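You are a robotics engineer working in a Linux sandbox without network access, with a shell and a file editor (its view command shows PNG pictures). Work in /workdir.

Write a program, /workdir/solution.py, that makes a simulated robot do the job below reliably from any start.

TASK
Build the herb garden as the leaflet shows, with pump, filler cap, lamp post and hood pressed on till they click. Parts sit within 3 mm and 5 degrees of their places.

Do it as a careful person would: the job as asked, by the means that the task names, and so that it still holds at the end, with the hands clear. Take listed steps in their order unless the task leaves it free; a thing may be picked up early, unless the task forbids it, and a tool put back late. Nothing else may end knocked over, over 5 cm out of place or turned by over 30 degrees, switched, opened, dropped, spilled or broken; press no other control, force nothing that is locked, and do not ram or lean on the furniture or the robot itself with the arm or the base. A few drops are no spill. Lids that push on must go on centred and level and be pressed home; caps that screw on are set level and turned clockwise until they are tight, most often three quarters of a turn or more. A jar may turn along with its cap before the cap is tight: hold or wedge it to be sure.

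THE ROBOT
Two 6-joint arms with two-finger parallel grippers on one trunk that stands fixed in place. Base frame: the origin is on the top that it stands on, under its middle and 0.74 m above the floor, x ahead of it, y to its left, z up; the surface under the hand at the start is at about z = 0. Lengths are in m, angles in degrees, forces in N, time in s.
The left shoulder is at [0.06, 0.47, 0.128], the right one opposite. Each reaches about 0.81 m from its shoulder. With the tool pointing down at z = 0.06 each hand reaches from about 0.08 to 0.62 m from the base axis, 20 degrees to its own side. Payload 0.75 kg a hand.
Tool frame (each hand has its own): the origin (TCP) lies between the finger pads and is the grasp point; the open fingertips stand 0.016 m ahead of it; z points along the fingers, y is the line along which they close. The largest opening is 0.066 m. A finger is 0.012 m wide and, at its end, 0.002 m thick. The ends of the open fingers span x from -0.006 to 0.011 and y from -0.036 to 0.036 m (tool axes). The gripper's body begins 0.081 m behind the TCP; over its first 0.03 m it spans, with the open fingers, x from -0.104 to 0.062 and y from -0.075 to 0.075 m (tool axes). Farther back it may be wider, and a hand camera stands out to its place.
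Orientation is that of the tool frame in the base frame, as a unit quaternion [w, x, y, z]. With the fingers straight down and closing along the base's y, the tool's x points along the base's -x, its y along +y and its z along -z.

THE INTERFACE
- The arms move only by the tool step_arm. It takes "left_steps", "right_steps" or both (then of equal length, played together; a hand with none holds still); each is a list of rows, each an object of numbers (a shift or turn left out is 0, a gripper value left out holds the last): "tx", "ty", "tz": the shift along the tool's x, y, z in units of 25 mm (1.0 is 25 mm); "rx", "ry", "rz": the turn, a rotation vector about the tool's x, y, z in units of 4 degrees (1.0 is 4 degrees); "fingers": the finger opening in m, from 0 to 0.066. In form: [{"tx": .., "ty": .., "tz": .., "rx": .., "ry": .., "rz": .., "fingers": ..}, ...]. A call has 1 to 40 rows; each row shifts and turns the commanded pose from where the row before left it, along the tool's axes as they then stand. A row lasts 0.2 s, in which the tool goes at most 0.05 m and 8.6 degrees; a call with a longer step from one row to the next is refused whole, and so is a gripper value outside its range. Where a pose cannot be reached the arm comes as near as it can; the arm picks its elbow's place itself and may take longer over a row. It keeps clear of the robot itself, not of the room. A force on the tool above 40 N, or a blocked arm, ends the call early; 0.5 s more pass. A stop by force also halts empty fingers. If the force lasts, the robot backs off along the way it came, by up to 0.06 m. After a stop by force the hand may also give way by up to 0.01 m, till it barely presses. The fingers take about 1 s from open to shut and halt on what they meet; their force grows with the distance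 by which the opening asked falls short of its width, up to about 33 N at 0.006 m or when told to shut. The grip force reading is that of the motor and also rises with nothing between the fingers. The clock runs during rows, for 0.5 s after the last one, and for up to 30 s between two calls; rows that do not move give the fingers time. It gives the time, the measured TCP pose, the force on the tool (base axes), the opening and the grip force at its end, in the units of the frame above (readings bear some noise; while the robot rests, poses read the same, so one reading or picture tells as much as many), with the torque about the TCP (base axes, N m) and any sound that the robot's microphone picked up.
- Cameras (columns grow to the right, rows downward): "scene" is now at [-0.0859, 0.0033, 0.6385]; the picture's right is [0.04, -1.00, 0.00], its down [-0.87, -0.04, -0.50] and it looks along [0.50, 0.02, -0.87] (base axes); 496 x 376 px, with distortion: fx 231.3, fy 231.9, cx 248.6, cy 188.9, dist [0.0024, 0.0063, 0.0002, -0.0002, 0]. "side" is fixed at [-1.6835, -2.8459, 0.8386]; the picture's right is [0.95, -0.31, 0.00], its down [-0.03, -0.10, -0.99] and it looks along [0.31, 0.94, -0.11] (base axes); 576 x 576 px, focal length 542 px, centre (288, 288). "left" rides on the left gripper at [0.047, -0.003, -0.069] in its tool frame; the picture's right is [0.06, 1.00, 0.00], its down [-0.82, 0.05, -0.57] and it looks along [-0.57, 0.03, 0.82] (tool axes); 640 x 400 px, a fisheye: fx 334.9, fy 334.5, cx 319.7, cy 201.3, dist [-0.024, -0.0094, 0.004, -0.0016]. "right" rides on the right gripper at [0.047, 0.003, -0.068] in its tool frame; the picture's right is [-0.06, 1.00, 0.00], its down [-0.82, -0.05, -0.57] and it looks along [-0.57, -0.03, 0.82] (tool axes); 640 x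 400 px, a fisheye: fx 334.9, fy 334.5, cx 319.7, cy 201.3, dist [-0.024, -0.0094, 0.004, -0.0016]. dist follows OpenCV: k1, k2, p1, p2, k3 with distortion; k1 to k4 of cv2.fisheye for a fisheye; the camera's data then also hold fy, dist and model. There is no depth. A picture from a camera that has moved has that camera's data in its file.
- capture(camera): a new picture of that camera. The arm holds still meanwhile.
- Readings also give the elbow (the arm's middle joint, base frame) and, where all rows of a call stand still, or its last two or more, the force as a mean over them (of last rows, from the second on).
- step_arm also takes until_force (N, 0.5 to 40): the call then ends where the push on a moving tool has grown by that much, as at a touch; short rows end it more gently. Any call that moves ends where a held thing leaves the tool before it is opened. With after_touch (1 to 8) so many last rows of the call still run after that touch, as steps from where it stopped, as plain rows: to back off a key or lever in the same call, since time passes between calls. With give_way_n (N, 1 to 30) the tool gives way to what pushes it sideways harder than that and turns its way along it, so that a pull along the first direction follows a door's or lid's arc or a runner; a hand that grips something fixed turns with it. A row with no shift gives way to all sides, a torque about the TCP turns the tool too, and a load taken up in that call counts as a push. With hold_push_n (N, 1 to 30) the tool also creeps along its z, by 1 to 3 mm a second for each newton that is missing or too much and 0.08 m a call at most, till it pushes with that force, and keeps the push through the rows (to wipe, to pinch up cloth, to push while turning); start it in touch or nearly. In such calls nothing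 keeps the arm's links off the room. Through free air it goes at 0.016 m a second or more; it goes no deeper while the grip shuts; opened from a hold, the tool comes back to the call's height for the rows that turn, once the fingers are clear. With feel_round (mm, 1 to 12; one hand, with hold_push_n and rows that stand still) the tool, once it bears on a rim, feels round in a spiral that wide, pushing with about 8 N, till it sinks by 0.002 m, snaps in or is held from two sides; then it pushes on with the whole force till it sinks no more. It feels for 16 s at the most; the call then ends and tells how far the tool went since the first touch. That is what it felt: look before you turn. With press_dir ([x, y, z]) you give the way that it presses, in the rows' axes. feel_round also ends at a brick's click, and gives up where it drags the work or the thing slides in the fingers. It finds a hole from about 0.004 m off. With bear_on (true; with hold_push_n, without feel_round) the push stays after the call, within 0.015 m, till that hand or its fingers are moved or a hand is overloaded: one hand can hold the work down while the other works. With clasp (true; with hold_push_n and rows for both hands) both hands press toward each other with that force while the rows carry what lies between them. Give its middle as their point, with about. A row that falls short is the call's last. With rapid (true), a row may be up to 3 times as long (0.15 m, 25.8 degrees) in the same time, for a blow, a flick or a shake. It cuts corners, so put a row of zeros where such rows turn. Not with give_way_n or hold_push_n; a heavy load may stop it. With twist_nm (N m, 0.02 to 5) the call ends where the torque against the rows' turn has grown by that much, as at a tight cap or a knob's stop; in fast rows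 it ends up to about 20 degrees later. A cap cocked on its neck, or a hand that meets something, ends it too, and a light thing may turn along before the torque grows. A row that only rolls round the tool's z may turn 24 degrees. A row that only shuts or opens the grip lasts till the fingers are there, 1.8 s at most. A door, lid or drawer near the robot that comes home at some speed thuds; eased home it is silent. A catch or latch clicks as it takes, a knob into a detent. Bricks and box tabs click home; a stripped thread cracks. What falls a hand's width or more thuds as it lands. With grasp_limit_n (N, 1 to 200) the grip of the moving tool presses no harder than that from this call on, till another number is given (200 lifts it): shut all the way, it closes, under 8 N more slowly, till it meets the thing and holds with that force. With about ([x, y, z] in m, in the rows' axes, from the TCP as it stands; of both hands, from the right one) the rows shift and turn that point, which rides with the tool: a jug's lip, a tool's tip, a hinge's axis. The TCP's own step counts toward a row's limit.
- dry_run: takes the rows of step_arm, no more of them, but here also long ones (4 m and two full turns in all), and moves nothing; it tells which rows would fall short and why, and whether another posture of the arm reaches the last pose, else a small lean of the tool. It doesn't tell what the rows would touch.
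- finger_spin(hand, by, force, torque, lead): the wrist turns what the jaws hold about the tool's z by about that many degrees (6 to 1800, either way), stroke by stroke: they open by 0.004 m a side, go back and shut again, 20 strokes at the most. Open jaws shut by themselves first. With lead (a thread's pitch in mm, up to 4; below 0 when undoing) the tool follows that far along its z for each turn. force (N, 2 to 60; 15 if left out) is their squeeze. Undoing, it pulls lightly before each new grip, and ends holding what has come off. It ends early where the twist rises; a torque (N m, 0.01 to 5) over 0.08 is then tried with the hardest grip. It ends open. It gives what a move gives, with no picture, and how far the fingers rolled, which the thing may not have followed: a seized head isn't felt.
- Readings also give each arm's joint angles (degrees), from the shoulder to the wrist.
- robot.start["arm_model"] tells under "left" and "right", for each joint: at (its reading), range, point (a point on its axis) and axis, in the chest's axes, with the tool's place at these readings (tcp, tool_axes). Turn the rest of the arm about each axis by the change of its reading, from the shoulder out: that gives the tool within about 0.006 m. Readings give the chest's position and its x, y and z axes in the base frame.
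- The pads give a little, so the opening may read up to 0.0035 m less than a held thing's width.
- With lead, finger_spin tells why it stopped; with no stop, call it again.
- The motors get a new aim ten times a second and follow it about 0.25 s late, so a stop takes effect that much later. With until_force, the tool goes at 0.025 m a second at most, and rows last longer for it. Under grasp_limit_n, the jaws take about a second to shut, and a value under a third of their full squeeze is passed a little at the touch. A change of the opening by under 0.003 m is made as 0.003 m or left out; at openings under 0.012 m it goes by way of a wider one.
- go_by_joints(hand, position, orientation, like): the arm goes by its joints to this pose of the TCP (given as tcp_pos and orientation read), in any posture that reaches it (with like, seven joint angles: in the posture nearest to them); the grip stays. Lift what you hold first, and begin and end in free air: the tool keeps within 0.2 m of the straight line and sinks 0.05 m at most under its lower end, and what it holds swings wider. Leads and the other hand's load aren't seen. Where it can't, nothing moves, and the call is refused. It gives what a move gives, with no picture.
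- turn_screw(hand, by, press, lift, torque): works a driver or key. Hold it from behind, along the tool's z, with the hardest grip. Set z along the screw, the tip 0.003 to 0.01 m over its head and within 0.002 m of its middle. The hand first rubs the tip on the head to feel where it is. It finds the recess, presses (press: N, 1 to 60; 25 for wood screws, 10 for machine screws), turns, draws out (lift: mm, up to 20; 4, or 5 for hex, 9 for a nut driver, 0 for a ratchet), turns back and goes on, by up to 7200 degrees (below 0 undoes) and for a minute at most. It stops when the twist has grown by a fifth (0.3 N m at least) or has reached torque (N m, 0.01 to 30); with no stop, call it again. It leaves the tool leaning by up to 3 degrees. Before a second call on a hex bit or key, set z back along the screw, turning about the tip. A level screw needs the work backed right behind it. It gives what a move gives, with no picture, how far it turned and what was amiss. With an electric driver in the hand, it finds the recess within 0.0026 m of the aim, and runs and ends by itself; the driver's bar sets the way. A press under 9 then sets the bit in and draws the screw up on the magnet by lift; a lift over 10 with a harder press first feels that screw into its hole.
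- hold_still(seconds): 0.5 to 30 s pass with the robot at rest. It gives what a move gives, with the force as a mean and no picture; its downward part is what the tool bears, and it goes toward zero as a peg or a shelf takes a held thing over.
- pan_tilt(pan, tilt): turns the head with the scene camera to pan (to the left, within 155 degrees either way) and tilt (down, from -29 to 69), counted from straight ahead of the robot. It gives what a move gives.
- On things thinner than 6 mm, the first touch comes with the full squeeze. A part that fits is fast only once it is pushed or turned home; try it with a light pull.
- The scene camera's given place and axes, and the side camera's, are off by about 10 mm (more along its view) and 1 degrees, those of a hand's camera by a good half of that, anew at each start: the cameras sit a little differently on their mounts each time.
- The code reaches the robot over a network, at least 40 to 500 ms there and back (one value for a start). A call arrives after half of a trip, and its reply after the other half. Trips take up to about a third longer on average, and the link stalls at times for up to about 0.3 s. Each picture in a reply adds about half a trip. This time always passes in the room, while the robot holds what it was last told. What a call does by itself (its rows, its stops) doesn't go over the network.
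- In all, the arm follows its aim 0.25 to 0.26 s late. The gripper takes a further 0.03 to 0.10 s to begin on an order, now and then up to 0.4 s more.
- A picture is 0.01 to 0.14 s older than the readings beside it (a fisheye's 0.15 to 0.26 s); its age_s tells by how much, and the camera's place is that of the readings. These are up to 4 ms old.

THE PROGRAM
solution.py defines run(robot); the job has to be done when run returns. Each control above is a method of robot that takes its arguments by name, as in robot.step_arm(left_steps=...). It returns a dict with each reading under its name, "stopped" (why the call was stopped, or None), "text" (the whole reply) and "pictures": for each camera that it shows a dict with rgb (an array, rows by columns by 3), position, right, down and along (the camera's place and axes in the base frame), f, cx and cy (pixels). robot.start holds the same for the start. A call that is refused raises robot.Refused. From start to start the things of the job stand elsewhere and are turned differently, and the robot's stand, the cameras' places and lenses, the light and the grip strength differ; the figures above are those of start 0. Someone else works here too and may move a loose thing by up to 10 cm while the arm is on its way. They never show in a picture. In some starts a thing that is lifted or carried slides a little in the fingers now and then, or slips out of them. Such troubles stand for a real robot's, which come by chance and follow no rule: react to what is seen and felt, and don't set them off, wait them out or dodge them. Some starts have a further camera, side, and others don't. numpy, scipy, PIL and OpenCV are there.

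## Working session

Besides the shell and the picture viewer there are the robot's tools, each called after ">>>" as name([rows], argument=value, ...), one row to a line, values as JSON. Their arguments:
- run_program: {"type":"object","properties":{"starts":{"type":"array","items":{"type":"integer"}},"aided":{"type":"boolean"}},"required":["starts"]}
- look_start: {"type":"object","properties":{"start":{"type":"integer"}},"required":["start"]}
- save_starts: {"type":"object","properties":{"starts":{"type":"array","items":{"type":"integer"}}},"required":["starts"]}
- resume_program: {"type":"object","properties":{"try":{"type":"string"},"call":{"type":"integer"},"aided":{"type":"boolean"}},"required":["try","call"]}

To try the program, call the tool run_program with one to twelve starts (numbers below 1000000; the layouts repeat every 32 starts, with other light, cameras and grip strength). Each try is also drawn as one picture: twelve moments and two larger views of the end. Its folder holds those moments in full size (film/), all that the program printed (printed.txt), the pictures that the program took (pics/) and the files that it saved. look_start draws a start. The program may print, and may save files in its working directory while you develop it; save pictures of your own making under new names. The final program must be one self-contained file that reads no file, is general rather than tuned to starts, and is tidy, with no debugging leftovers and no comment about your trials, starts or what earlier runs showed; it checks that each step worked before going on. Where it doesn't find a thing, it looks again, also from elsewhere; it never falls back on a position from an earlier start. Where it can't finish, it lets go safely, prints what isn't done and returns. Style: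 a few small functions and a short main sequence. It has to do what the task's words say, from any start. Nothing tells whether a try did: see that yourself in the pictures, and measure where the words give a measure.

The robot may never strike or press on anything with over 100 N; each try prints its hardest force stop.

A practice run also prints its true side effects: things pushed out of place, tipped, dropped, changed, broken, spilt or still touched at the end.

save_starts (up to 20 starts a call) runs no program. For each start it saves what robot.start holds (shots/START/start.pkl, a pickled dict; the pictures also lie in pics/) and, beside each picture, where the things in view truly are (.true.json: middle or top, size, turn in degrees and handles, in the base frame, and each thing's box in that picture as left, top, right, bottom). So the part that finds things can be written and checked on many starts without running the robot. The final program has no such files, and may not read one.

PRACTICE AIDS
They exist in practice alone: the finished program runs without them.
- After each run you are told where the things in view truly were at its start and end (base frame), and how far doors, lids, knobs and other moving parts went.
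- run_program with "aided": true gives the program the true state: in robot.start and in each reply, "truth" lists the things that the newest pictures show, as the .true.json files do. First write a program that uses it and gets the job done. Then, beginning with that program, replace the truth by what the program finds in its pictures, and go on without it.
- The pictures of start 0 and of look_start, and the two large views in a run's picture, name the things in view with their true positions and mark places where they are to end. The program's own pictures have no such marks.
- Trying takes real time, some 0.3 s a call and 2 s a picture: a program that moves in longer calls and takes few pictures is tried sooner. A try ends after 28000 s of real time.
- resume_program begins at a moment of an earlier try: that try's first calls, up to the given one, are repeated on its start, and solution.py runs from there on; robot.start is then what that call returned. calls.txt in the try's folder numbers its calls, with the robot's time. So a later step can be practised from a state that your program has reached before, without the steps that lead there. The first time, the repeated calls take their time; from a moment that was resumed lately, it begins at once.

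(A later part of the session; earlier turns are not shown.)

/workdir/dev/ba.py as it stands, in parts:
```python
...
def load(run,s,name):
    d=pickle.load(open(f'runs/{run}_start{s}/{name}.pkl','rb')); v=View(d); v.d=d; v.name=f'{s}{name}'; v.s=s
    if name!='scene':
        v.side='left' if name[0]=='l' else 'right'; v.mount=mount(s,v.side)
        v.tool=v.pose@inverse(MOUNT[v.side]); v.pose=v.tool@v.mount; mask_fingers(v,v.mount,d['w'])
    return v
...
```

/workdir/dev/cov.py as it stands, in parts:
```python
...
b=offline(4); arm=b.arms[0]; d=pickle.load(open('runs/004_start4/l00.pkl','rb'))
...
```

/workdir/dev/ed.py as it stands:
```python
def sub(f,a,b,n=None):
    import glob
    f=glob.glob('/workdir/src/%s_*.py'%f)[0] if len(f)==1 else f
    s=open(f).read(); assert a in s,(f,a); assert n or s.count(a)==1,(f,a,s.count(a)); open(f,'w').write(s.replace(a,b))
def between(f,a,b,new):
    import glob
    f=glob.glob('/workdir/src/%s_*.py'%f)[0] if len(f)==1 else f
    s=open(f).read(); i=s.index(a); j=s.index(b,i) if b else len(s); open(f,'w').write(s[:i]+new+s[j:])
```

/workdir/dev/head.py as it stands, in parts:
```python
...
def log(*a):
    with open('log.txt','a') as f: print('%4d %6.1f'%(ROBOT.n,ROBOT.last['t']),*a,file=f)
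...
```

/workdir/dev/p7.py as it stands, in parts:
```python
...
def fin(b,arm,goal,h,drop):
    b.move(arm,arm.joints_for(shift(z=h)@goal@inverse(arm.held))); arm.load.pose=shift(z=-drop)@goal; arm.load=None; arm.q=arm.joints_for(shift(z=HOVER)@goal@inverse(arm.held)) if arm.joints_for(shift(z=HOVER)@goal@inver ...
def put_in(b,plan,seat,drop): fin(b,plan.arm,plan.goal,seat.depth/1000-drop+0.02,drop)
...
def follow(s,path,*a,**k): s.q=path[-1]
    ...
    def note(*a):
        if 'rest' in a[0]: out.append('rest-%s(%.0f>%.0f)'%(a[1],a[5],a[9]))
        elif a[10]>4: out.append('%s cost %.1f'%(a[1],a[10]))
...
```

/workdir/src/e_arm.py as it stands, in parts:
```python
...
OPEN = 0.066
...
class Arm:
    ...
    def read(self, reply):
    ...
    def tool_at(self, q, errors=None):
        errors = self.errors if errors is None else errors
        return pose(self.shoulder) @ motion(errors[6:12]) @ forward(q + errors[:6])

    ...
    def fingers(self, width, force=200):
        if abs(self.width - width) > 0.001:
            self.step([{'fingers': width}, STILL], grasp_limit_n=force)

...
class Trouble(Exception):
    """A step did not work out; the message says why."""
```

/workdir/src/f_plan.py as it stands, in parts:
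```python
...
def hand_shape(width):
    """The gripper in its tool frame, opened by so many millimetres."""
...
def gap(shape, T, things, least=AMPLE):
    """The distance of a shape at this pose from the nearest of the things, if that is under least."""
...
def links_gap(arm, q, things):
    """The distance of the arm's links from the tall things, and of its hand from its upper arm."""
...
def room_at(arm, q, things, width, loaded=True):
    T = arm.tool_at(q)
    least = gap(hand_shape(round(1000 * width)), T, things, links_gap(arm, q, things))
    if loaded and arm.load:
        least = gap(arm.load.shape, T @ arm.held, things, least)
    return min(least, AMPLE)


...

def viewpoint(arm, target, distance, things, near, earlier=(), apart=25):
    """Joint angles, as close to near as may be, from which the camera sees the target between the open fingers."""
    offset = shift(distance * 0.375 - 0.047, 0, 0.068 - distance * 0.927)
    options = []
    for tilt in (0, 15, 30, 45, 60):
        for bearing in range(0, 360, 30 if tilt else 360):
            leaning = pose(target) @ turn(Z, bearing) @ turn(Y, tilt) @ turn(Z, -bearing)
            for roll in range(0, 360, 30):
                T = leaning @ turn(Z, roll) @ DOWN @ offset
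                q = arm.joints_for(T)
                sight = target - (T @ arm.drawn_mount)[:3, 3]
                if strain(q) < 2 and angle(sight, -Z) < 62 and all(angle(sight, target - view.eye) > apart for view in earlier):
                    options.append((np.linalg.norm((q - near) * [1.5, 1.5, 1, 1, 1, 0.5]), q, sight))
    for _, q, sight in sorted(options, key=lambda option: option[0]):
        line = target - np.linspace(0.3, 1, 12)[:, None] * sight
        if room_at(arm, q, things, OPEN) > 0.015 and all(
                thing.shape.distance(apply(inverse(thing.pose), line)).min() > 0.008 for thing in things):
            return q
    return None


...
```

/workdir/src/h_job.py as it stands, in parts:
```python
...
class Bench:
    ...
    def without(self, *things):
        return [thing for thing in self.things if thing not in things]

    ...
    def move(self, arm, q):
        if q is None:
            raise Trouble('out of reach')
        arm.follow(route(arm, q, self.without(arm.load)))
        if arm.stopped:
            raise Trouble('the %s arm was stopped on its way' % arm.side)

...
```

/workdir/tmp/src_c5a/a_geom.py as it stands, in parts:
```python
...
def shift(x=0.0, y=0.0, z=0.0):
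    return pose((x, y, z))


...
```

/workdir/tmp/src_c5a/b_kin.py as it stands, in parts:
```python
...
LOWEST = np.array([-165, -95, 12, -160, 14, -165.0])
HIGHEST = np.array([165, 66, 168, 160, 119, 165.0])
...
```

```bash
cd /workdir; sleep 30; sort -n tmp/p7a.txt tmp/p7b.txt | tail -4; cat > dev/p8.py <<'E'
src=open('/workdir/dev/p7.py').read()
head,tail=src.split("HOODS=")
exec(head)
_route=route
def route(arm,goal,things):
    try: return _route(arm,goal,things)
    except Trouble:
        pickle.dump((arm.side,arm.q,goal,arm.width,arm.load and arm.load.kind,arm.held,[(t.kind,t.pose) for t in things if t.kind!='fixed']),open('/workdir/tmp/route%d.pkl'%s,'wb'))
        print(arm.load and arm.load.kind,arm.q,goal)
        for q in np.linspace(arm.q,goal,12):
            T=arm.tool_at(q); r=[(gap(hand_shape(66),T,[t]),'h',t.kind,t.middle) for t in things]+([(gap(arm.load.shape,T@arm.held,[t]),'l',t.kind,t.middle) for t in things] if arm.load else [])
            print(T[:3,3]*1000,'links %.3f'%links_gap(arm,q,things),min(r,key=lambda x:x[0]))
        raise
exec("HOODS="+tail)
E
(OMP_NUM_THREADS=1 python dev/p8.py 4 > tmp/p8a.txt 2>&1 &); OMP_NUM_THREADS=1 python dev/p8.py 13 16; cat tmp/p8a.txt
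```

```text
27 [] 30s rest-pump(90>0) !!no free way for the right arm
28 [] 39s rest-pump(126>90) rest-pump(90>0) rest-cap(180>90) rest-pot(180>78) pot cost 4.7 rest-hood(0>0) !!no free way for the right arm
29 [] 40s rest-pump(90>90) rest-pump(90>0) rest-pot(180>78) pot cost 4.4 rest-hood(0>0) !!no free way for the right arm
30 [] 38s rest-pump(90>90) rest-pump(90>0) !!no free way for the right arm
pump [-36.27 -25.95 149.3   29.27  40.41 115.91] [ 16.    14.67 130.09 -44.86  86.8  152.82]
[289.14 380.3   80.64] links 0.010 (np.float64(0.0214611302729184), 'h', 'pot', array([0.26, 0.29, 0.04]))
[281.94 396.88  66.65] links 0.029 (np.float64(0.01667102698118193), 'h', 'plug', array([0.21, 0.42, 0.04]))
[271.91 408.85  54.75] links 0.045 (np.float64(0.008135748621637906), 'l', 'board', array([ 0.35, -0.01,  0.01]))
[260.69 415.84  45.34] links 0.059 (np.float64(-0.003435971082630728), 'l', 'board', array([ 0.35, -0.01,  0.01]))
[250.01 417.93  38.74] links 0.071 (np.float64(-0.007984794760674912), 'l', 'board', array([ 0.35, -0.01,  0.01]))
[241.51 415.71  35.1 ] links 0.080 (np.float64(-0.01055071998792998), 'l', 'plug', array([0.21, 0.42, 0.04]))
[236.62 410.2   34.44] links 0.085 (np.float64(-0.009985507871055408), 'l', 'plug', array([0.21, 0.42, 0.04]))
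[236.45 402.8   36.64] links 0.088 (np.float64(-0.008771337154833123), 'h', 'plug', array([0.21, 0.42, 0.04]))
[241.66 395.18  41.45] links 0.080 (np.float64(-0.010364402428438769), 'h', 'plug', array([0.21, 0.42, 0.04]))
[252.42 389.16  48.5 ] links 0.056 (np.float64(-0.008562208600657737), 'h', 'plug', array([0.21, 0.42, 0.04]))
[268.35 386.54  57.31] links 0.030 (np.float64(0.0021408274339459396), 'h', 'plug', array([0.21, 0.42, 0.04]))
[288.57 388.95  67.34] links 0.004 (np.float64(0.01107988954121647), 'h', 'pot', array([0.37, 0.37, 0.04]))
13 [] 5s rest-pump(90>0) !!no free way for the left arm
None [ 81.43  24.92  76.52 -71.69  78.16 -81.99] [  1.02 -12.   130.17   0.    61.83  11.02]
[318.66  -1.   247.02] links 0.034 (np.float64(0.020999999993146737), 'h', 'post', array([ 0.33, -0.  ,  0.19]))
[362.5  -52.4  227.81] links 0.077 (np.float64(-0.011011913333198738), 'h', 'post', array([ 0.33, -0.  ,  0.19]))
[ 394.95 -107.66  209.13] links 0.049 (np.float64(-0.006729841939911649), 'h', 'post', array([ 0.33, -0.  ,  0.19]))
[ 416.06 -164.27  191.23] links 0.051 (0.03, 'h', 'fixed', array([ 0.3 ,  0.  , -0.03]))
[ 426.43 -219.93  174.32] links 0.096 (0.03, 'h', 'fixed', array([ 0.3 ,  0.  , -0.03]))
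[ 427.12 -272.59  158.57] links 0.143 (0.03, 'h', 'fixed', array([ 0.3 ,  0.  , -0.03]))
[ 419.57 -320.59  144.1 ] links 0.151 (0.03, 'h', 'fixed', array([ 0.3 ,  0.  , -0.03]))
[ 405.49 -362.73  131.  ] links 0.148 (0.03, 'h', 'fixed', array([ 0.3 ,  0.  , -0.03]))
[ 386.72 -398.29  119.29] links 0.173 (0.03, 'h', 'fixed', array([ 0.3 ,  0.  , -0.03]))
[ 365.14 -427.05  108.95] links 0.177 (0.03, 'h', 'fixed', array([ 0.3 ,  0.  , -0.03]))
[ 342.47 -449.23   99.92] links 0.149 (0.03, 'h', 'fixed', array([ 0.3 ,  0.  , -0.03]))
[ 320.25 -465.45   92.1 ] links 0.138 (0.03, 'h', 'fixed', array([ 0.3 ,  0.  , -0.03]))
16 [] 48s rest-pump(90>90) rest-pump(90>0) rest-hood(0>0) !!no free way for the right arm
None [ 81.41  24.89  76.6  -71.7   78.13 -81.94] [19.09 23.64 92.93 11.78 99.66 17.26]
[318.66  -1.   247.02] links 0.034 (np.float64(0.020999999993146515), 'h', 'post', array([ 0.33, -0.  ,  0.19]))
[351.52 -41.9  217.25] links 0.070 (np.float64(-0.010213070516807633), 'h', 'post', array([ 0.33, -0.  ,  0.19]))
[375.37 -84.31 189.44] links 0.063 (np.float64(-0.016471226756206894), 'h', 'post', array([ 0.33, -0.  ,  0.19]))
[ 390.66 -126.38  164.1 ] links 0.021 (np.float64(0.006608177043764249), 'h', 'post', array([ 0.33, -0.  ,  0.19]))
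[ 398.22 -166.45  141.67] links 0.017 (np.float64(-0.001922361430824776), 'h', 'post', array([ 0.33, -0.  ,  0.19]))
[ 399.24 -203.13  122.53] links 0.045 (np.float64(0.02329530422156402), 'h', 'post', array([ 0.33, -0.  ,  0.19]))
[ 395.19 -235.41  106.98] links 0.076 (np.float64(0.02893056698077301), 'h', 'tank', array([ 0.27, -0.  ,  0.05]))
[ 387.7  -262.68   95.24] links 0.104 (np.float64(0.02969995535112302), 'h', 'tank', array([ 0.27, -0.  ,  0.05]))
[ 378.46 -284.79   87.42] links 0.117 (0.03, 'h', 'fixed', array([ 0.3 ,  0.  , -0.03]))
[ 369.1  -302.03   83.55] links 0.120 (np.float64(0.0299678378927496), 'h', 'hood', array([ 0.35, -0.37,  0.03]))
[ 361.06 -315.08   83.56] links 0.114 (np.float64(0.028410365062664915), 'h', 'hood', array([ 0.35, -0.37,  0.03]))
[ 355.52 -325.     87.27] links 0.127 (0.03, 'h', 'fixed', array([ 0.3 ,  0.  , -0.03]))
4 [] 38s rest-pump(90>90) rest-pump(90>0) !!no free way for the right arm
```

```bash
cd /workdir; python - <<'E'
exec(open('/workdir/dev/ed.py').read())
between('f','def route(','def viewpoint','''def span(a, b):
    """About how far the hand and its load travel between two sets of joint angles."""
    return np.linalg.norm(np.radians(a - b) * [0.5, 0.45, 0.35, 0.2, 0.2, 0.12])


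def exits(arm, q):
    """Joint angles that lie straight up from these, or back along the fingers."""
    T, heights = arm.tool_at(q), (0.04, 0.09, 0.15, 0.22)
    poses = [shift(z=height) @ T for height in heights] + [T @ shift(z=-back) for back in (0.05, 0.1)]
    folded = [np.maximum(q - height * np.array([0, 70, 60, 0, 0, 0]), LOWEST) for height in heights[1:]]
    return [q for q in map(arm.joints_for, poses) if q is not None] + folded


def link_up(trees, clear, tries):
    """A clear way from one tree of ways to the other; failing a direct one, the trees grow at random."""
    pairs = [a + b[::-1] for a in trees[0] for b in trees[1]], [len(a) for a in trees[0] for _ in trees[1]]
    for way, k in sorted(zip(*pairs), key=lambda pair: sum(map(span, pair[0], pair[0][1:]))):
        if clear(way[k - 1], way[k]):
            return way
    random = np.random.default_rng(0)
    for k in range(tries):
        tree, other = trees[k % 2], trees[1 - k % 2]
        branch = tree[random.integers(len(tree))]
        q = np.clip(branch[-1] + random.normal(size=6) * [15, 15, 15, 25, 20, 35], LOWEST, HIGHEST)
        if clear(branch[-1], q):
            tree.append(branch + [q])
            for way in sorted(other, key=lambda way: span(way[-1], q))[:3]:
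                if clear(q, way[-1]):
                    return (tree[-1] + way[::-1])[::-1 if k % 2 else 1]
    return None


def route(arm, goal, things):
    """A way by the joints to the goal that keeps the arm and its load clear of the things, and by how much."""
    ends = [(q, room_at(arm, q, things, arm.width) - 0.002) for q in (arm.q, goal)]

    def clear(a, b):
        for q in np.random.default_rng(0).permutation(np.linspace(a, b, 2 + int(span(a, b) / (wanted + 0.006)))):
            needed = min(wanted, *(room + 0.2 * max(0, span(q, end) - 0.05) for end, room in ends))
            if room_at(arm, q, things, arm.width) < needed:
                return False
        return True

    for wanted, tries in ((0.022, 0), (0.012, 150), (0.005, 300), (0.002, 300)):
        way = link_up([[[end]] + [[end, q] for q in exits(arm, end) if clear(end, q)] for end, _ in ends], clear, tries)
        if way:
            return [q for a, b in zip(way, way[1:]) for q in np.linspace(a, b, 9)[1:]], wanted
    raise Trouble('there is no free way for the %s arm' % arm.side)


''')
sub('h',"        arm.follow(route(arm, q, self.without(arm.load)))\n","        path, room = route(arm, q, self.without(arm.load))\n        if room < 0.02: note('route', room, len(path) // 8)\n        arm.follow(path, room + 0.008)\n")
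sub('dev/p7.py',"arm.load.pose=shift(z=-drop)@goal; arm.load=None;","arm.load.pose=shift(z=-drop)@goal; arm.load=None; arm.width=min(OPEN,arm.width+0.012);")
sub('dev/p7.py',"        if 'rest' in a[0]:","        if a[0]=='route': out.append('r%.0f/%d'%(a[1]*1000,a[2]))\n        elif 'rest' in a[0]:")
E
(OMP_NUM_THREADS=1 timeout 570 python dev/p7.py 0 4 8 10 14 16 18 20 28 > tmp/p7a.txt 2>&1 &) ; OMP_NUM_THREADS=1 timeout 570 python dev/p7.py 13 1 5 7 11 17 21 29 31 > tmp/p7b.txt 2>&1; sort -n tmp/p7a.txt tmp/p7b.txt
```

```text
0 [] 40s rest-pump(90>90) rest-pump(90>0) r12/5 r12/4 r12/4 rest-pot(180>78) r12/3 pot cost 5.2 plug cost 5.2 plug cost 4.1 plug cost 4.9 r12/6
1 [] 34s rest-pump(90>90) rest-pump(90>0) r12/5 r12/6 r12/4 r12/1 r12/1 r12/6
4 [] 36s rest-pump(90>90) rest-pump(90>0) r12/5 r12/4 r12/3 r12/6
5 [] 37s rest-pump(90>0) r12/4 rest-pot(180>78) r12/5 r12/5 pot cost 4.6 r12/1 r12/1 r12/5
7 [] 41s rest-pump(90>90) rest-pump(90>0) r12/3 r12/4 rest-pot(79>78) r12/7 pot cost 4.7 plug cost 4.7 rest-plug(86>87) r12/6
8 [] 51s rest-pump(90>90) rest-pump(90>0) r12/2 r12/4 r12/4 r12/4 r12/3 rest-plug(86>0) rest-dome(126>90) post cost 4.2 r12/6
10 [] 38s rest-pump(90>0) r12/1 r12/1 plug cost 5.4 r12/5
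11 [] 40s rest-pump(90>0) rest-pot(79>0) rest-hood(0>0) r12/7
13 [] 34s rest-pump(90>0) r12/5 r12/6
14 [] 35s rest-pump(90>0) pot cost 5.6 r12/6
16 [] 37s rest-pump(90>90) rest-pump(90>0) r12/2 rest-hood(0>0) r12/7
17 [] 62s rest-pump(90>90) rest-pump(90>0) r12/3 rest-pot(77>78) r12/4 r12/3 pot cost 4.0 rest-pot(180>78) r12/5 pot cost 4.0 plug cost 4.9 rest-hood(0>0) r12/6
18 [] 32s rest-pump(90>0) r12/4 r12/4 r12/7
20 [] 33s rest-pump(90>0) r12/2 cap cost 4.4 r12/2 pot cost 6.5 r12/5
21 [] 30s pot cost 5.3 r12/7
28 [] 38s rest-pump(126>90) rest-pump(90>0) rest-cap(180>90) rest-pot(180>78) pot cost 4.7 rest-hood(0>0) r12/6
29 [] 38s rest-pump(90>90) rest-pump(90>0) r12/3 r12/3 rest-pot(180>78) pot cost 4.4 rest-hood(0>0) r12/7
31 [] 36s rest-pump(90>90) rest-pump(90>0) r12/3 r12/4 pot cost 7.1 r12/2 pot cost 4.9 r12/4
```

```bash
cd /workdir; dev/mk; free -m | head -2
```

```text
1838 solution.py
               total        used        free      shared  buff/cache   available
Mem:            3984         331        3588          13         285        3653
```

>>> run_program(starts=[36,40,60,32,49,52,42,53], aided=true)

```text
start 36: the program ran to its end; ended at 1503 s after 759 calls; force stops 0; side effects: none; picture: runs/016_start36/film.png
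truly, at the start (base frame, m): level float middle [0.411, 0.299, 0.06], turned -90.0 degrees; pot deck middle [0.44, -0.001, 0.033], turned -90.0 degrees; net pot middle [0.197, 0.199, 0.042], turned 111.0 degrees; seed plug middle [0.22, 0.409, 0.045], turned 48.0 degrees; seedling dome middle [0.223, -0.211, 0.036], turned -90.0 degrees; net pot middle [0.236, 0.299, 0.042], turned -90.0 degrees; seed plug middle [0.393, 0.244, 0.045], turned -70.0 degrees; seedling dome middle [0.305, -0.211, 0.036], turned -90.0 degrees; net pot middle [0.321, 0.219, 0.042], turned -90.0 degrees; seed plug middle [0.379, 0.418, 0.045], turned 8.0 degrees; seedling dome middle [0.387, -0.211, 0.036], turned -90.0 degrees; net pot middle [0.321, 0.299, 0.042], turned -90.0 degrees; seed plug middle [0.496, 0.415, 0.045], turned -163.0 degrees; seedling dome middle [0.469, -0.211, 0.036], turned -90.0 degrees; water pump middle [0.445, 0.248, 0.031], turned -60.0 degrees; filler cap middle [0.461, 0.325, 0.023], turned -61.0 degrees
truly, at the end (base frame, m): pot deck middle [0.255, 0.0, 0.1], turned -90.0 degrees; net pot middle [0.255, -0.117, 0.081], turned 139.0 degrees; seed plug middle [0.256, -0.056, 0.088], turned -149.0 degrees; seedling dome middle [0.254, 0.119, 0.115], turned -122.0 degrees; net pot middle [0.255, 0.057, 0.081], turned -104.0 degrees; seed plug middle [0.255, -0.116, 0.088], turned -11.0 degrees; seedling dome middle [0.255, 0.057, 0.115], turned -92.0 degrees; net pot middle [0.255, -0.056, 0.081], turned -39.0 degrees; seed plug middle [0.255, 0.058, 0.088], turned 169.0 degrees; seedling dome middle [0.256, -0.055, 0.115], turned -86.0 degrees; net pot middle [0.254, 0.119, 0.081], turned -117.0 degrees; seed plug middle [0.255, 0.119, 0.088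], turned 77.0 degrees; seedling dome middle [0.256, -0.116, 0.115], turned -106.0 degrees; water pump middle [0.271, -0.001, 0.045], turned -90.0 degrees; filler cap middle [0.255, 0.0, 0.113], turned 45.0 degrees; lamp post middle [0.445, 0.002, 0.081], turned 89.0 degrees
Trying again: out of reach
Trying again: the fingers met something at the deck
Trying again: the post cannot be reached
Trying again: the post cannot be reached
Trying again: the post cannot be reached
Trying again: the post cannot be reached
Trying again: the post cannot be reached
Trying again: the post cannot be reached
Trying again: the post cannot be reached
Trying again: the post cannot be reached
Trying again: the post cannot be reached

start 40: the program ran to its end; ended at 1292 s after 596 calls; force stops 0; side effects: none; picture: runs/016_start40/film.png
truly, at the start (base frame, m): level float middle [0.411, 0.299, 0.06], turned -90.0 degrees; pot deck middle [0.44, -0.001, 0.033], turned -90.0 degrees; net pot middle [0.236, 0.219, 0.042], turned -90.0 degrees; seed plug middle [0.36, 0.463, 0.013], turned -178.0 degrees; seedling dome middle [0.093, -0.182, 0.026], turned 73.0 degrees; net pot middle [0.312, 0.368, 0.042], turned -87.0 degrees; seed plug middle [0.15, 0.228, 0.013], turned 74.0 degrees; seedling dome middle [0.305, -0.211, 0.036], turned -90.0 degrees; net pot middle [0.375, 0.206, 0.042], turned 108.0 degrees; seed plug middle [0.389, 0.336, 0.045], turned -6.0 degrees; seedling dome middle [0.387, -0.211, 0.036], turned -90.0 degrees; net pot middle [0.321, 0.299, 0.042], turned -90.0 degrees; seed plug middle [0.156, 0.349, 0.013], turned -56.0 degrees; seedling dome middle [0.469, -0.211, 0.036], turned -90.0 degrees; water pump middle [0.482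, 0.201, 0.031], turned 63.0 degrees; filler cap middle [0.493, 0.281, 0.023], turned -7.0 degrees
truly, at the end (base frame, m): pot deck middle [0.255, -0.001, 0.1], turned -90.0 degrees; net pot middle [0.256, -0.056, 0.081], turned -50.0 degrees; seed plug middle [0.36, 0.463, 0.013], turned -178.0 degrees; seedling dome middle [0.093, -0.182, 0.026], turned 73.0 degrees; net pot middle [0.257, 0.117, 0.081], turned -166.0 degrees; seed plug middle [0.256, -0.056, 0.088], turned 73.0 degrees; seedling dome middle [0.305, -0.211, 0.036], turned -90.0 degrees; net pot middle [0.255, -0.119, 0.081], turned 146.0 degrees; seed plug middle [0.255, -0.118, 0.088], turned 46.0 degrees; seedling dome middle [0.387, -0.211, 0.036], turned -90.0 degrees; net pot middle [0.256, 0.055, 0.081], turned -36.0 degrees; seed plug middle [0.156, 0.349, 0.013], turned -56.0 degrees; seedling dome middle [0.469, -0.211, 0.036], turned -90.0 degrees; filler cap middle [0.255, -0.001, 0.113], turned 147.0 degrees; lamp post middle [0.346, -0.276, 0.03], turned 90.0 degrees; lamp hood middle [0.359, -0.432, 0.028], turned 143.0 degrees
Trying again: the pump did not come along
Trying again: the pot is not where it was
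Trying again: the fingers met something at the plug
Trying again: the fingers met something at the plug
Trying again: the plug is not where it was
Trying again: the fingers met something at the plug
Trying again: the fingers met something at the plug
Trying again: the fingers met something at the plug
Trying again: the fingers met something at the plug
Trying again: the fingers met something at the plug
Trying again: the fingers met something at the plug
Trying again: the plug is not where it was

start 60: the program ran to its end; ended at 147 s after 69 calls; force stops 0; side effects: none; picture: runs/016_start60/film.png
truly, at the start (base frame, m): level float middle [0.411, 0.299, 0.06], turned -90.0 degrees; pot deck middle [0.44, -0.001, 0.033], turned -90.0 degrees; net pot middle [0.398, 0.209, 0.042], turned -158.0 degrees; seed plug middle [0.454, 0.463, 0.013], turned 178.0 degrees; seedling dome middle [0.169, -0.307, 0.03], turned 177.0 degrees; net pot middle [0.222, 0.518, 0.026], turned -7.0 degrees; seed plug middle [0.325, 0.367, 0.045], turned -60.0 degrees; seedling dome middle [0.283, -0.367, 0.036], turned 50.0 degrees; net pot middle [0.208, 0.286, 0.042], turned 92.0 degrees; seed plug middle [0.335, 0.316, 0.045], turned -172.0 degrees; seedling dome middle [0.299, -0.209, 0.036], turned -93.0 degrees; net pot middle [0.316, 0.212, 0.042], turned 104.0 degrees; seed plug middle [0.453, 0.27, 0.045], turned -83.0 degrees; seedling dome middle [0.469, -0.211, 0.036], turned -90.0 degrees; water pump middle [0.32, 0.452, 0.019], turned -178.0 degrees; filler cap middle [0.55, 0.339, 0.007], turned -170.0 degrees
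truly, at the end (base frame, m): level float middle [0.411, 0.299, 0.06], turned -90.0 degrees; pot deck middle [0.44, -0.001, 0.033], turned -90.0 degrees; net pot middle [0.398, 0.209, 0.042], turned -158.0 degrees; seed plug middle [0.454, 0.463, 0.013], turned 178.0 degrees; seedling dome middle [0.169, -0.307, 0.03], turned 177.0 degrees; net pot middle [0.222, 0.518, 0.026], turned -7.0 degrees; seed plug middle [0.325, 0.367, 0.045], turned -60.0 degrees; seedling dome middle [0.283, -0.367, 0.036], turned 50.0 degrees; net pot middle [0.208, 0.286, 0.042], turned 92.0 degrees; seed plug middle [0.335, 0.316, 0.045], turned -172.0 degrees; seedling dome middle [0.299, -0.209, 0.036], turned -93.0 degrees; net pot middle [0.316, 0.212, 0.042], turned 104.0 degrees; seed plug middle [0.453, 0.27, 0.045], turned -83.0 degrees; seedling dome middle [0.469, -0.211, 0.036], turned -90.0 degrees; water pump middle [0.32, 0.452, 0.019], turned -178.0 degrees; filler cap middle [0.55, 0.339, 0.007], turned -170.0 degrees

start 32: the program ran to its end; ended at 2224 s after 1081 calls; force stops 0; side effects: none; picture: runs/016_start32/film.png
truly, at the start (base frame, m): level float middle [0.411, 0.299, 0.06], turned -90.0 degrees; pot deck middle [0.44, -0.001, 0.033], turned -90.0 degrees; net pot middle [0.236, 0.219, 0.042], turned -90.0 degrees; seed plug middle [0.242, 0.466, 0.013], turned 163.0 degrees; seedling dome middle [0.223, -0.211, 0.036], turned -90.0 degrees; net pot middle [0.094, 0.289, 0.026], turned 91.0 degrees; seed plug middle [0.192, 0.462, 0.013], turned 164.0 degrees; seedling dome middle [0.305, -0.211, 0.036], turned -90.0 degrees; net pot middle [0.295, 0.412, 0.042], turned -103.0 degrees; seed plug middle [0.379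, 0.405, 0.045], turned 23.0 degrees; seedling dome middle [0.387, -0.211, 0.036], turned -90.0 degrees; net pot middle [0.281, 0.334, 0.042], turned 30.0 degrees; seed plug middle [0.548, 0.386, 0.013], turned -91.0 degrees; seedling dome middle [0.469, -0.211, 0.036], turned -90.0 degrees; water pump middle [0.478, 0.315, 0.031], turned -88.0 degrees; filler cap middle [0.405, 0.243, 0.023], turned 123.0 degrees
truly, at the end (base frame, m): pot deck middle [0.257, -0.001, 0.1], turned -90.0 degrees; net pot middle [0.256, -0.119, 0.081], turned -44.0 degrees; seed plug middle [0.257, -0.056, 0.088], turned -77.0 degrees; seedling dome middle [0.223, -0.211, 0.036], turned -90.0 degrees; net pot middle [0.257, 0.116, 0.081], turned -149.0 degrees; seed plug middle [0.192, 0.462, 0.013], turned 164.0 degrees; seedling dome middle [0.305, -0.211, 0.036], turned -90.0 degrees; net pot middle [0.257, 0.055, 0.081], turned 159.0 degrees; seed plug middle [0.257, -0.119, 0.088], turned 67.0 degrees; seedling dome middle [0.387, -0.211, 0.036], turned -90.0 degrees; net pot middle [0.257, -0.057, 0.081], turned 67.0 degrees; seed plug middle [0.256, 0.055, 0.088], turned -111.0 degrees; seedling dome middle [0.469, -0.211, 0.036], turned -90.0 degrees; filler cap middle [0.257, -0.001, 0.113], turned -102.0 degrees; lamp post middle [0.346, -0.276, 0.03], turned 90.0 degrees; lamp hood middle [0.346, -0.367, 0.028], turned 0.0 degrees
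Trying again: the plug is not where it was
Trying again: the plug is not where it was
Trying again: the plug is not where it was
Trying again: the plug is not where it was
Trying again: the plug is not where it was
Trying again: the plug is not where it was
Trying again: the plug is not where it was
Trying again: the fingers met something at the plug
Trying again: the plug is not where it was
Trying again: the plug is not where it was
Trying again: the fingers met something at the plug
Trying again: the fingers met something at the plug
Trying again: the fingers met something at the plug
Trying again: the fingers met something at the plug

start 49: the program ran to its end; ended at 3809 s after 1560 calls; force stops 0; side effects: none; picture: runs/016_start49/film.png
truly, at the start (base frame, m): level float middle [0.411, 0.299, 0.06], turned -90.0 degrees; pot deck middle [0.44, -0.001, 0.033], turned -90.0 degrees; net pot middle [0.159, 0.172, 0.02], turned 92.0 degrees; seed plug middle [0.302, 0.393, 0.045], turned 121.0 degrees; seedling dome middle [0.223, -0.211, 0.036], turned -90.0 degrees; net pot middle [0.091, 0.294, 0.026], turned 63.0 degrees; seed plug middle [0.307, 0.308, 0.045], turned 92.0 degrees; seedling dome middle [0.305, -0.211, 0.036], turned -90.0 degrees; net pot middle [0.339, 0.195, 0.042], turned 177.0 degrees; seed plug middle [0.425, 0.418, 0.045], turned 66.0 degrees; seedling dome middle [0.387, -0.211, 0.036], turned -90.0 degrees; net pot middle [0.487, 0.197, 0.042], turned 20.0 degrees; seed plug middle [0.54, 0.358, 0.013], turned -94.0 degrees; seedling dome middle [0.469, -0.211, 0.036], turned -90.0 degrees; water pump middle [0.44, 0.35, 0.031], turned 155.0 degrees; filler cap middle [0.474, 0.259, 0.023],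 turned -90.0 degrees
truly, at the end (base frame, m): level float middle [0.213, -0.001, 0.066], turned -73.0 degrees; pot deck middle [0.257, -0.002, 0.1], turned -90.0 degrees; net pot middle [0.258, 0.054, 0.081], turned 134.0 degrees; seed plug middle [0.256, -0.059, 0.088], turned -177.0 degrees; seedling dome middle [0.258, 0.116, 0.115], turned -141.0 degrees; net pot middle [0.258, 0.117, 0.081], turned -46.0 degrees; seed plug middle [0.257, -0.119, 0.088], turned 180.0 degrees; seedling dome middle [0.257, 0.053, 0.115], turned -121.0 degrees; net pot middle [0.257, -0.12, 0.081], turned -117.0 degrees; seed plug middle [0.257, 0.054, 0.088], turned -44.0 degrees; seedling dome middle [0.257, -0.06, 0.115], turned 77.0 degrees; net pot middle [0.257, -0.059, 0.081], turned -22.0 degrees; seed plug middle [0.259, 0.117, 0.088], turned 97.0 degrees; seedling dome middle [0.257, -0.12, 0.115], turned -37.0 degrees; filler cap middle [0.257, -0.002, 0.113], turned -137.0 degrees; lamp post middle [0.102, 0.082, 0.007], turned -162.0 degrees
Trying again: the post did not come along

start 52: the program ran to its end; ended at 3468 s after 1389 calls; force stops 0; side effects: none; picture: runs/016_start52/film.png
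truly, at the start (base frame, m): level float middle [0.411, 0.299, 0.06], turned -90.0 degrees; pot deck middle [0.44, -0.001, 0.033], turned -90.0 degrees; net pot middle [0.245, 0.373, 0.042], turned 84.0 degrees; seed plug middle [0.23, 0.298, 0.045], turned 73.0 degrees; seedling dome middle [0.19, -0.206, 0.036], turned 60.0 degrees; net pot middle [0.311, 0.456, 0.019], turned -8.0 degrees; seed plug middle [0.45, 0.28, 0.045], turned -82.0 degrees; seedling dome middle [0.305, -0.211, 0.036], turned -90.0 degrees; net pot middle [0.33, 0.248, 0.042], turned -39.0 degrees; seed plug middle [0.256, 0.208, 0.045], turned 101.0 degrees; seedling dome middle [0.387, -0.211, 0.036], turned -90.0 degrees; net pot middle [0.505, 0.342, 0.042], turned -33.0 degrees; seed plug middle [0.421, 0.409, 0.045], turned 104.0 degrees; seedling dome middle [0.523, -0.276, 0.03], turned 172.0 degrees; water pump middle [0.492, 0.416, 0.031], turned -5.0 degrees; filler cap middle [0.179, 0.387, 0.019], turned 88.0 degrees
truly, at the end (base frame, m): level float middle [0.411, 0.299, 0.06], turned -90.0 degrees; pot deck middle [0.44, -0.001, 0.033], turned -90.0 degrees; net pot middle [0.245, 0.373, 0.042], turned 84.0 degrees; seed plug middle [0.23, 0.298, 0.045], turned 73.0 degrees; seedling dome middle [0.19, -0.206, 0.036], turned 60.0 degrees; net pot middle [0.311, 0.456, 0.019], turned -8.0 degrees; seed plug middle [0.45, 0.28, 0.045], turned -82.0 degrees; seedling dome middle [0.305, -0.211, 0.036], turned -90.0 degrees; net pot middle [0.33, 0.248, 0.042], turned -39.0 degrees; seed plug middle [0.256, 0.208, 0.045], turned 101.0 degrees; seedling dome middle [0.387, -0.211, 0.036], turned -90.0 degrees; net pot middle [0.505, 0.342, 0.042], turned -33.0 degrees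; seed plug middle [0.421, 0.409, 0.045], turned 104.0 degrees; seedling dome middle [0.523, -0.276, 0.03], turned 172.0 degrees; water pump middle [0.492, 0.416, 0.031], turned -5.0 degrees; filler cap middle [0.179, 0.387, 0.019], turned 88.0 degrees

start 42: the program ran to its end; ended at 4688 s after 1737 calls; force stops 0; side effects: none; picture: runs/016_start42/film.png
truly, at the start (base frame, m): level float middle [0.411, 0.349, 0.06], turned -90.0 degrees; pot deck middle [0.44, 0.049, 0.033], turned -90.0 degrees; net pot middle [0.2, 0.276, 0.042], turned -89.0 degrees; seed plug middle [0.322, 0.51, 0.013], turned -8.0 degrees; seedling dome middle [0.194, -0.156, 0.036], turned 10.0 degrees; net pot middle [0.208, 0.392, 0.042], turned 113.0 degrees; seed plug middle [0.313, 0.408, 0.045], turned -133.0 degrees; seedling dome middle [0.305, -0.161, 0.036], turned -90.0 degrees; net pot middle [0.39, 0.266, 0.042], turned -126.0 degrees; seed plug middle [0.384, 0.407, 0.045], turned 44.0 degrees; seedling dome middle [0.244, -0.313, 0.036], turned 81.0 degrees; net pot middle [0.318, 0.34, 0.042], turned -2.0 degrees; seed plug middle [0.217, 0.46, 0.045], turned -91.0 degrees; seedling dome middle [0.469, -0.161, 0.036], turned -90.0 degrees; water pump middle [0.493, 0.243, 0.031], turned -179.0 degrees; filler cap middle [0.46, 0.345, 0.023], turned 0.0 degrees
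truly, at the end (base frame, m): level float middle [0.212, 0.05, 0.066], turned -71.0 degrees; pot deck middle [0.256, 0.049, 0.1], turned -90.0 degrees; net pot middle [0.256, -0.07, 0.081], turned 75.0 degrees; seed plug middle [0.255, 0.167, 0.088], turned 179.0 degrees; seedling dome middle [0.255, 0.166, 0.115], turned -20.0 degrees; net pot middle [0.256, 0.167, 0.081], turned -168.0 degrees; seed plug middle [0.257, -0.07, 0.088], turned -64.0 degrees; seedling dome middle [0.256, 0.107, 0.115], turned -169.0 degrees; net pot middle [0.256, -0.007, 0.081], turned -61.0 degrees; seed plug middle [0.256, -0.007, 0.088], turned -60.0 degrees; seedling dome middle [0.256, -0.07, 0.115], turned 98.0 degrees; net pot middle [0.256, 0.106, 0.081], turned 16.0 degrees; seed plug middle [0.256, 0.107, 0.088], turned 133.0 degrees; seedling dome middle [0.256, -0.007, 0.115], turned 15.0 degrees; filler cap middle [0.256, 0.049, 0.113], turned -124.0 degrees; lamp post middle [0.346, -0.226, 0.03], turned 90.0 degrees

start 53: the program ran to its end; ended at 1134 s after 652 calls; force stops 0; side effects: none; picture: runs/016_start53/film.png
truly, at the start (base frame, m): level float middle [0.411, 0.299, 0.06], turned -90.0 degrees; pot deck middle [0.44, -0.001, 0.033], turned -90.0 degrees; net pot middle [0.287, 0.456, 0.019], turned 2.0 degrees; seed plug middle [0.473, 0.315, 0.045], turned 9.0 degrees; seedling dome middle [0.223, -0.211, 0.036], turned -90.0 degrees; net pot middle [0.217, 0.321, 0.042], turned -104.0 degrees; seed plug middle [0.47, 0.255, 0.045], turned 174.0 degrees; seedling dome middle [0.305, -0.211, 0.036], turned -90.0 degrees; net pot middle [0.305, 0.234, 0.042], turned -2.0 degrees; seed plug middle [0.476, 0.425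, 0.045], turned 16.0 degrees; seedling dome middle [0.387, -0.211, 0.036], turned -90.0 degrees; net pot middle [0.39, 0.234, 0.042], turned 145.0 degrees; seed plug middle [0.473, 0.197, 0.045], turned -175.0 degrees; seedling dome middle [0.484, -0.221, 0.036], turned 6.0 degrees; water pump middle [0.392, 0.48, 0.023], turned -8.0 degrees; filler cap middle [0.359, 0.371, 0.023], turned -143.0 degrees
truly, at the end (base frame, m): pot deck middle [0.255, 0.001, 0.1], turned -90.0 degrees; net pot middle [0.254, 0.12, 0.081], turned 104.0 degrees; seed plug middle [0.256, 0.058, 0.088], turned 46.0 degrees; seedling dome middle [0.253, 0.12, 0.115], turned -139.0 degrees; net pot middle [0.255, 0.057, 0.081], turned -15.0 degrees; seed plug middle [0.256, -0.055, 0.088], turned 94.0 degrees; seedling dome middle [0.255, 0.057, 0.115], turned -150.0 degrees; net pot middle [0.255, -0.117, 0.081], turned 74.0 degrees; seed plug middle [0.254, 0.119, 0.088], turned -44.0 degrees; seedling dome middle [0.255, -0.054, 0.115], turned 63.0 degrees; net pot middle [0.255, -0.054, 0.081], turned -127.0 degrees; seed plug middle [0.256, -0.117, 0.088], turned 45.0 degrees; seedling dome middle [0.255, -0.117, 0.115], turned -8.0 degrees; filler cap middle [0.255, 0.001, 0.113], turned -14.0 degrees; lamp post middle [0.332, 0.001, 0.192], turned 90.0 degrees; lamp hood middle [0.34, -0.431, 0.028], turned -143.0 degrees
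Trying again: the left arm was stopped on its way
Trying again: the post does not go in
Trying again: there is no place for the post
Trying again: there is no place for the post
Trying again: there is no place for the post
Trying again: there is no place for the post
Trying again: there is no place for the post
Trying again: there is no place for the post
Trying again: there is no place for the post
Trying again: there is no place for the post
Trying again: there is no place for the post
Trying again: there is no place for the post
Trying again: there is no place for the post
Trying again: there is no place for the post
Trying again: there is no place for the post
Trying again: there is no place for the post
Trying again: there is no place for the post
Trying again: there is no place for the post
Trying again: there is no place for the post
Trying again: there is no place for the post
Trying again: there is no place for the post
```

```bash
cd /workdir; for s in 60 52 42; do echo "=== $s"; grep -v "   part\|lower\|above" runs/016_start$s/log.txt | sed 's/  */ /g' | cut -c1-170 | (if [ $s = 42 ]; then grep -n "MISSING\|GAVE\|look_for"; else head -20; fi); done; for s in 36 40 32 49 53; do grep "MISSING\|cpu\|GAVE" runs/016_start$s/log.txt | tr '\n' ' '; echo; done
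```

```text
=== 60
 69 146.8 Traceback (most recent call last):
 File "solution.py", line 1830, in fresh
 try: b.survey()
 ~~~~~~~~^^
 File "solution.py", line 1375, in survey
 self.take_stock(views, LOW, HIGH - 0.05 * Z)
 ~~~~~~~~~~~~~~~^^^^^^^^^^^^^^^^^^^^^^^^^^^^^
 File "solution.py", line 1389, in take_stock
 self.things += parts_in(views, self.things, self.missing(), np.maximum(low, LOW), np.minimum(high, HIGH))
 ~~~~~~~~^^^^^^^^^^^^^^^^^^^^^^^^^^^^^^^^^^^^^^^^^^^^^^^^^^^^^^^^^^^^^^^^^^^^^^^^^^^^^^^^^^
 File "solution.py", line 1235, in parts_in
 File "solution.py", line 1192, in post_at
 found = search('post', groups, best_views(views, spot, 3, things), things, 15, 2, 2)[0]
 ~~~~~~^^^^^^^^^^^^^^^^^^^^^^^^^^^^^^^^^^^^^^^^^^^^^^^^^^^^^^^^^^^^^^^^^^^^^^
 File "solution.py", line 1127, in search
 support, shown = np.sum([edge_support(view, edge_map, shape.seen_from(apply(back, view.eye)), poses)
 ^^^^^^^^^^^^^^
TypeError: cannot unpack non-iterable numpy.float64 object

=== 52
 69 150.5 MISSING ['pump', 'plug', 'pot', 'plug', 'pot', 'plug', 'pot', 'plug']
 69 150.5 CHECKPOINT s-1
 134 311.9 stock deck [437.91 2.75 32.62] 5 0.77 1271 [ 0.73 -0.13 0.17]
 134 311.9 stock hood [ 328.17 -446.91 29.15] 5 0.83 1719 [ 0.29 0.1 -0.25]
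 134 311.9 stock float [408.62 301.88 63.01] 5 0.62 561 [ 0.95 0.23 -0.65]
 134 311.9 stock cap [182.66 392.56 23.58] 5 0.5 766 [0.05 0.25 0. ]
 134 311.9 stock dome [ 518.61 -274.02 28.58] 5 0.81 787 [ 0.11 -0.25 0.68]
 134 311.9 stock dome [ 185.66 -199.98 35.57] 5 0.84 669 [ 0.07 0.03 -0.08]
 134 311.9 stock dome [ 383.17 -207.47 35.72] 5 0.89 729 [ 0.11 0.01 -0.02]
 134 311.9 stock dome [ 301.25 -205.99 35.65] 5 0.9 712 [ 0.02 -0.09 0.02]
 134 311.9 stock pot [314.65 459.46 19.12] 5 0.55 512 [ 0.02 -0.15 0.23]
 134 311.9 stock post [ 341.44 -272.16 30.06] 5 0.78 1873 [ 0.16 0.32 -0.71]
 200 476.2 stock deck [438.65 2.61 32.79] 5 0.75 1274 [ 0.32 -0.19 -0.29]
 200 476.2 stock hood [ 328.46 -446.81 28.89] 5 0.84 1728 [-0.2 -0.16 -0.07]
 200 476.2 stock float [409.58 302.11 62.36] 5 0.61 559 [-0.23 0.24 -0.09]
 200 476.2 stock cap [182.71 392.81 23.59] 5 0.53 763 [ 0.05 -0.01 -0.14]
 200 476.2 stock dome [ 518.72 -274.27 29.26] 5 0.79 783 [-0.01 0.06 -0.31]
 200 476.2 stock dome [ 185.73 -199.95 35.49] 5 0.87 664 [0.06 0.02 0.09]
 200 476.2 stock dome [ 383.28 -207.46 35.69] 5 0.93 615 [ 0.05 0.16 -0.41]
 200 476.2 stock dome [ 301.27 -206.08 35.67] 5 0.87 706 [-0.03 0.09 0.43]
=== 42
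1: 65 173.7 MISSING ['post']
10: 99 292.7 look_for pump 6 ['post']
219:1736 4672.1 GAVE UP 16 post
  69  147.6 MISSING []  758 1498.8 GAVE UP 16 post  759 1503.0 cpu 162 
  69  156.9 MISSING []  595 1286.5 GAVE UP 10 plug  596 1292.2 cpu 140 
  69  151.3 MISSING ['plug'] 1080 2220.1 GAVE UP 11 plug 1081 2224.3 cpu 269 
  69  169.3 MISSING [] 1559 3792.5 GAVE UP 16 post 1560 3809.1 cpu 416 
  67  144.8 MISSING []  648 1120.4 GAVE UP 16 post  652 1134.3 cpu 109 
```

```bash
cd /workdir; cat > dev/seg <<'E'
#!/bin/bash
# seg RUN from to [grep -v]
awk -v a=$2 -v b=$3 '$1>=a && $1<=b' /workdir/runs/$1/log.txt | grep -v "${4:-XXXX}" | sed 's/^ *\([0-9]*\) *[0-9.]* /\1 /; s/  */ /g; s/ None//; s/\[ /[/g; s/ \]/]/g' | cut -c1-${5:-190}
E
chmod +x dev/seg; for s in 36 49 53; do n=$(grep "CHECKPOINT s15" runs/016_start$s/log.txt | awk '{print $1}'); echo "== $s $n"; dev/seg 016_start$s $n $((n+45)) "stock" | head -42; done
```

```text
== 36 582
582 see dome 0.98 142 [0.71 0.58 -0.8]
582 off seat dome 0.92 -0.8 1.58 False
582 CHECKPOINT s15
582 ===== post 0 drop 0.0 from [353.54 -283.51 29.02] tilt 90.02 right 2.93 leans 20.03 69.94
585 see post 0.99 181 [-3.62 -0.16 -2.11]
588 lower 11.9 [-0.08 -0.68 12.08] [0.2 0.7 2.1]
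589 lower 0.0 [0.88 -0.26 -1.09] [1.2 -0.3 2.5]
590 gripped 23.1 24.0 [1.09 -0.43 -1.74]
593 load post 0.94 167 [-1.67 -0.08 -2.17 -0.28 0.76 0.15]
593 base tank 0.92 62 [0.91 -0.88 0.08 0. -0. -0.08]
594 above [0.08 -0.29 30.39]
595 load post 0.95 172 [-2.19 -0. 0.92 -0.1 0.28 0.03]
595 base tank 0.8 66 [-0.84 0.55 0.05 -0. -0. 0.1]
596 above [-0.18 -0.47 30.28]
597 lower 6.64 [-2.03 0.51 7.65] [-0.1 4.4 0.6]
598 lower 0.0 [-0.07 -0.04 0.45] [0.3 1.8 0.6]
599 lower 8.72 [-0.74 1.62 8.86] [0.2 1.6 1.6]
600 lower 0.0 [-0.95 0.89 1.35] [0.7 1.2 0.4]
601 press 6.0 [-11.04 1.58 -2.17] [1.8 -1.7 7.4] 0
602 press 12.0 [-11.28 2.17 -2.4] [1.2 2.3 14.8] 0
603 press 18.0 [-11.45 2.07 -2.63] [2.6 0. 20.1] 0
604 press 24.0 [-11.58 2.14 -2.88] [2.3 0.4 25.8] 0
605 press 30.0 [-12.22 1.79 -3.95] [1.6 2.5 28.] 0
609 see post 0.17 201 [-2.5 1.74 -0.46]
609 off seat post 0.0 -0.0 0.0 False
622 look_for post 6 ['post']
== 49 512
512 see dome 0.91 140 [-0.03 2.13 -1.6]
512 off seat dome 2.13 -1.6 1.26 False
512 CHECKPOINT s15
512 ===== post 0 drop 0.0 from [373.54 -264.23 29.54] tilt 89.82 right 2.71 leans 19.83 70.09
515 see post 0.98 195 [-3.09 -0.23 -1.84]
517 lower 11.21 [-0.6 -0.73 10.93] [0.3 0.7 1.1]
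518 lower 0.0 [-0.79 -0.46 -0.54] [0.4 -0.2 1.6]
519 gripped 23.1 24.0 [-0.63 -0.44 -1.03]
520 >> step_arm {} stopped in row 7 (right hand): the held thing left the tool; the commanded pose is now the measured one
520 TROUBLE the post did not come along
536 look_for post 6 []
536 ===== post 0 drop 0.0 from [375.12 -265.67 29.91] tilt 89.77 right 4.27 leans 19.77 70.09
539 see post 0.97 194 [-3.72 -0.3 -2.28]
541 lower 10.95 [-0.71 -0.23 10.96] [1. 0. 1.9]
542 lower 0.0 [-0.48 -0.19 -0.16] [0.5 0. 1.3]
543 gripped 23.1 24.0 [-0.64 -0.31 -0.41]
546 load post 0.94 177 [-2.6 0.05 -1.38 0.02 0.88 -0.16]
546 base tank 0.96 51 [1.83 0.97 0.08 -0. -0. 0.03]
549 above [-0.85 -0.23 30.12]
550 load post 0.96 178 [-1.13 0.01 0.56 -0.21 0.17 0.05]
550 base tank 0.71 63 [-1.91 -0.21 -0.11 0. 0. -0.09]
556 above [-1.93 0.19 29.09]
557 lower 6.05 [-1.95 0.25 6.47] [0.2 0.1 0.7]
== 53 492
492 see dome 0.91 142 [0.75 1.23 -0.32]
492 off seat dome 1.44 -0.32 0.99 False
492 CHECKPOINT s15
492 ===== post 0 drop 0.0 from [354.6 -255.61 29.45] tilt 89.87 right 2.46 leans 27.87 62.34
495 see post 0.99 188 [-3.84 -0.78 -1.55]
497 lower 10.74 [0.2 -0. 10.64] [0.4 -0.5 0.9]
498 lower 0.0 [0.06 0.08 1.05] [0.4 0.3 0.9]
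499 gripped 23.0 24.0 [-0.13 -0.02 0.62]
502 load post 0.89 174 [-2.04 -0.27 -1.56 -0.69 0.52 0.4]
502 base tank 0.91 57 [0.61 -0.44 0.03 0. -0. -0.08]
505 above [0.04 -0.15 30.75]
506 load post 0.86 175 [-1.17 -0.15 0.82 -0.09 0.09 0.19]
506 base tank 0.78 55 [0.88 0.12 0.05 -0. -0. 0.03]
512 above [-1.21 -0.16 29.38]
513 lower 6.19 [-0.51 -0.02 8.78] [-0.8 0.6 4.9]
514 lower 0.0 [0.27 0.49 8.61] [-0.9 2. 11.9]
516 load post 0.92 174 [0.15 0.09 -0.15 0.05 -2.07 -0.45]
516 base tank 0.43 79 [-2.94 -0.95 -0.09 0. -0. -0.05]
519 above [-0.47 -0.64 30.1]
520 load post 0.87 173 [0.93 0.07 -0.5 0.33 -0.07 -0.15]
520 base tank 0.5 78 [-2.9 -0.92 -0.08 0. -0. 0.06]
526 above [-1.46 -0.15 29.78]
527 lower 6.39 [-0.83 0.76 9.41] [-1.5 -0.5 6.6]
528 lower 0.0 [0.27 0.84 9.35] [-0.3 2.2 12.8]
530 load post 0.89 172 [0.64 0.06 -0.22 0.08 -1.7 -0.05]
530 base tank 0.46 82 [-2.31 -0.31 -0.09 0. -0. -0.15]
532 above [-0.23 -0.3 29.97]
533 load post 0.86 173 [0.19 0.02 -0.12 -0.18 -0.11 0.01]
533 base tank 0.51 79 [-3.24 -0.66 -0.06 0. -0. 0.07]
```

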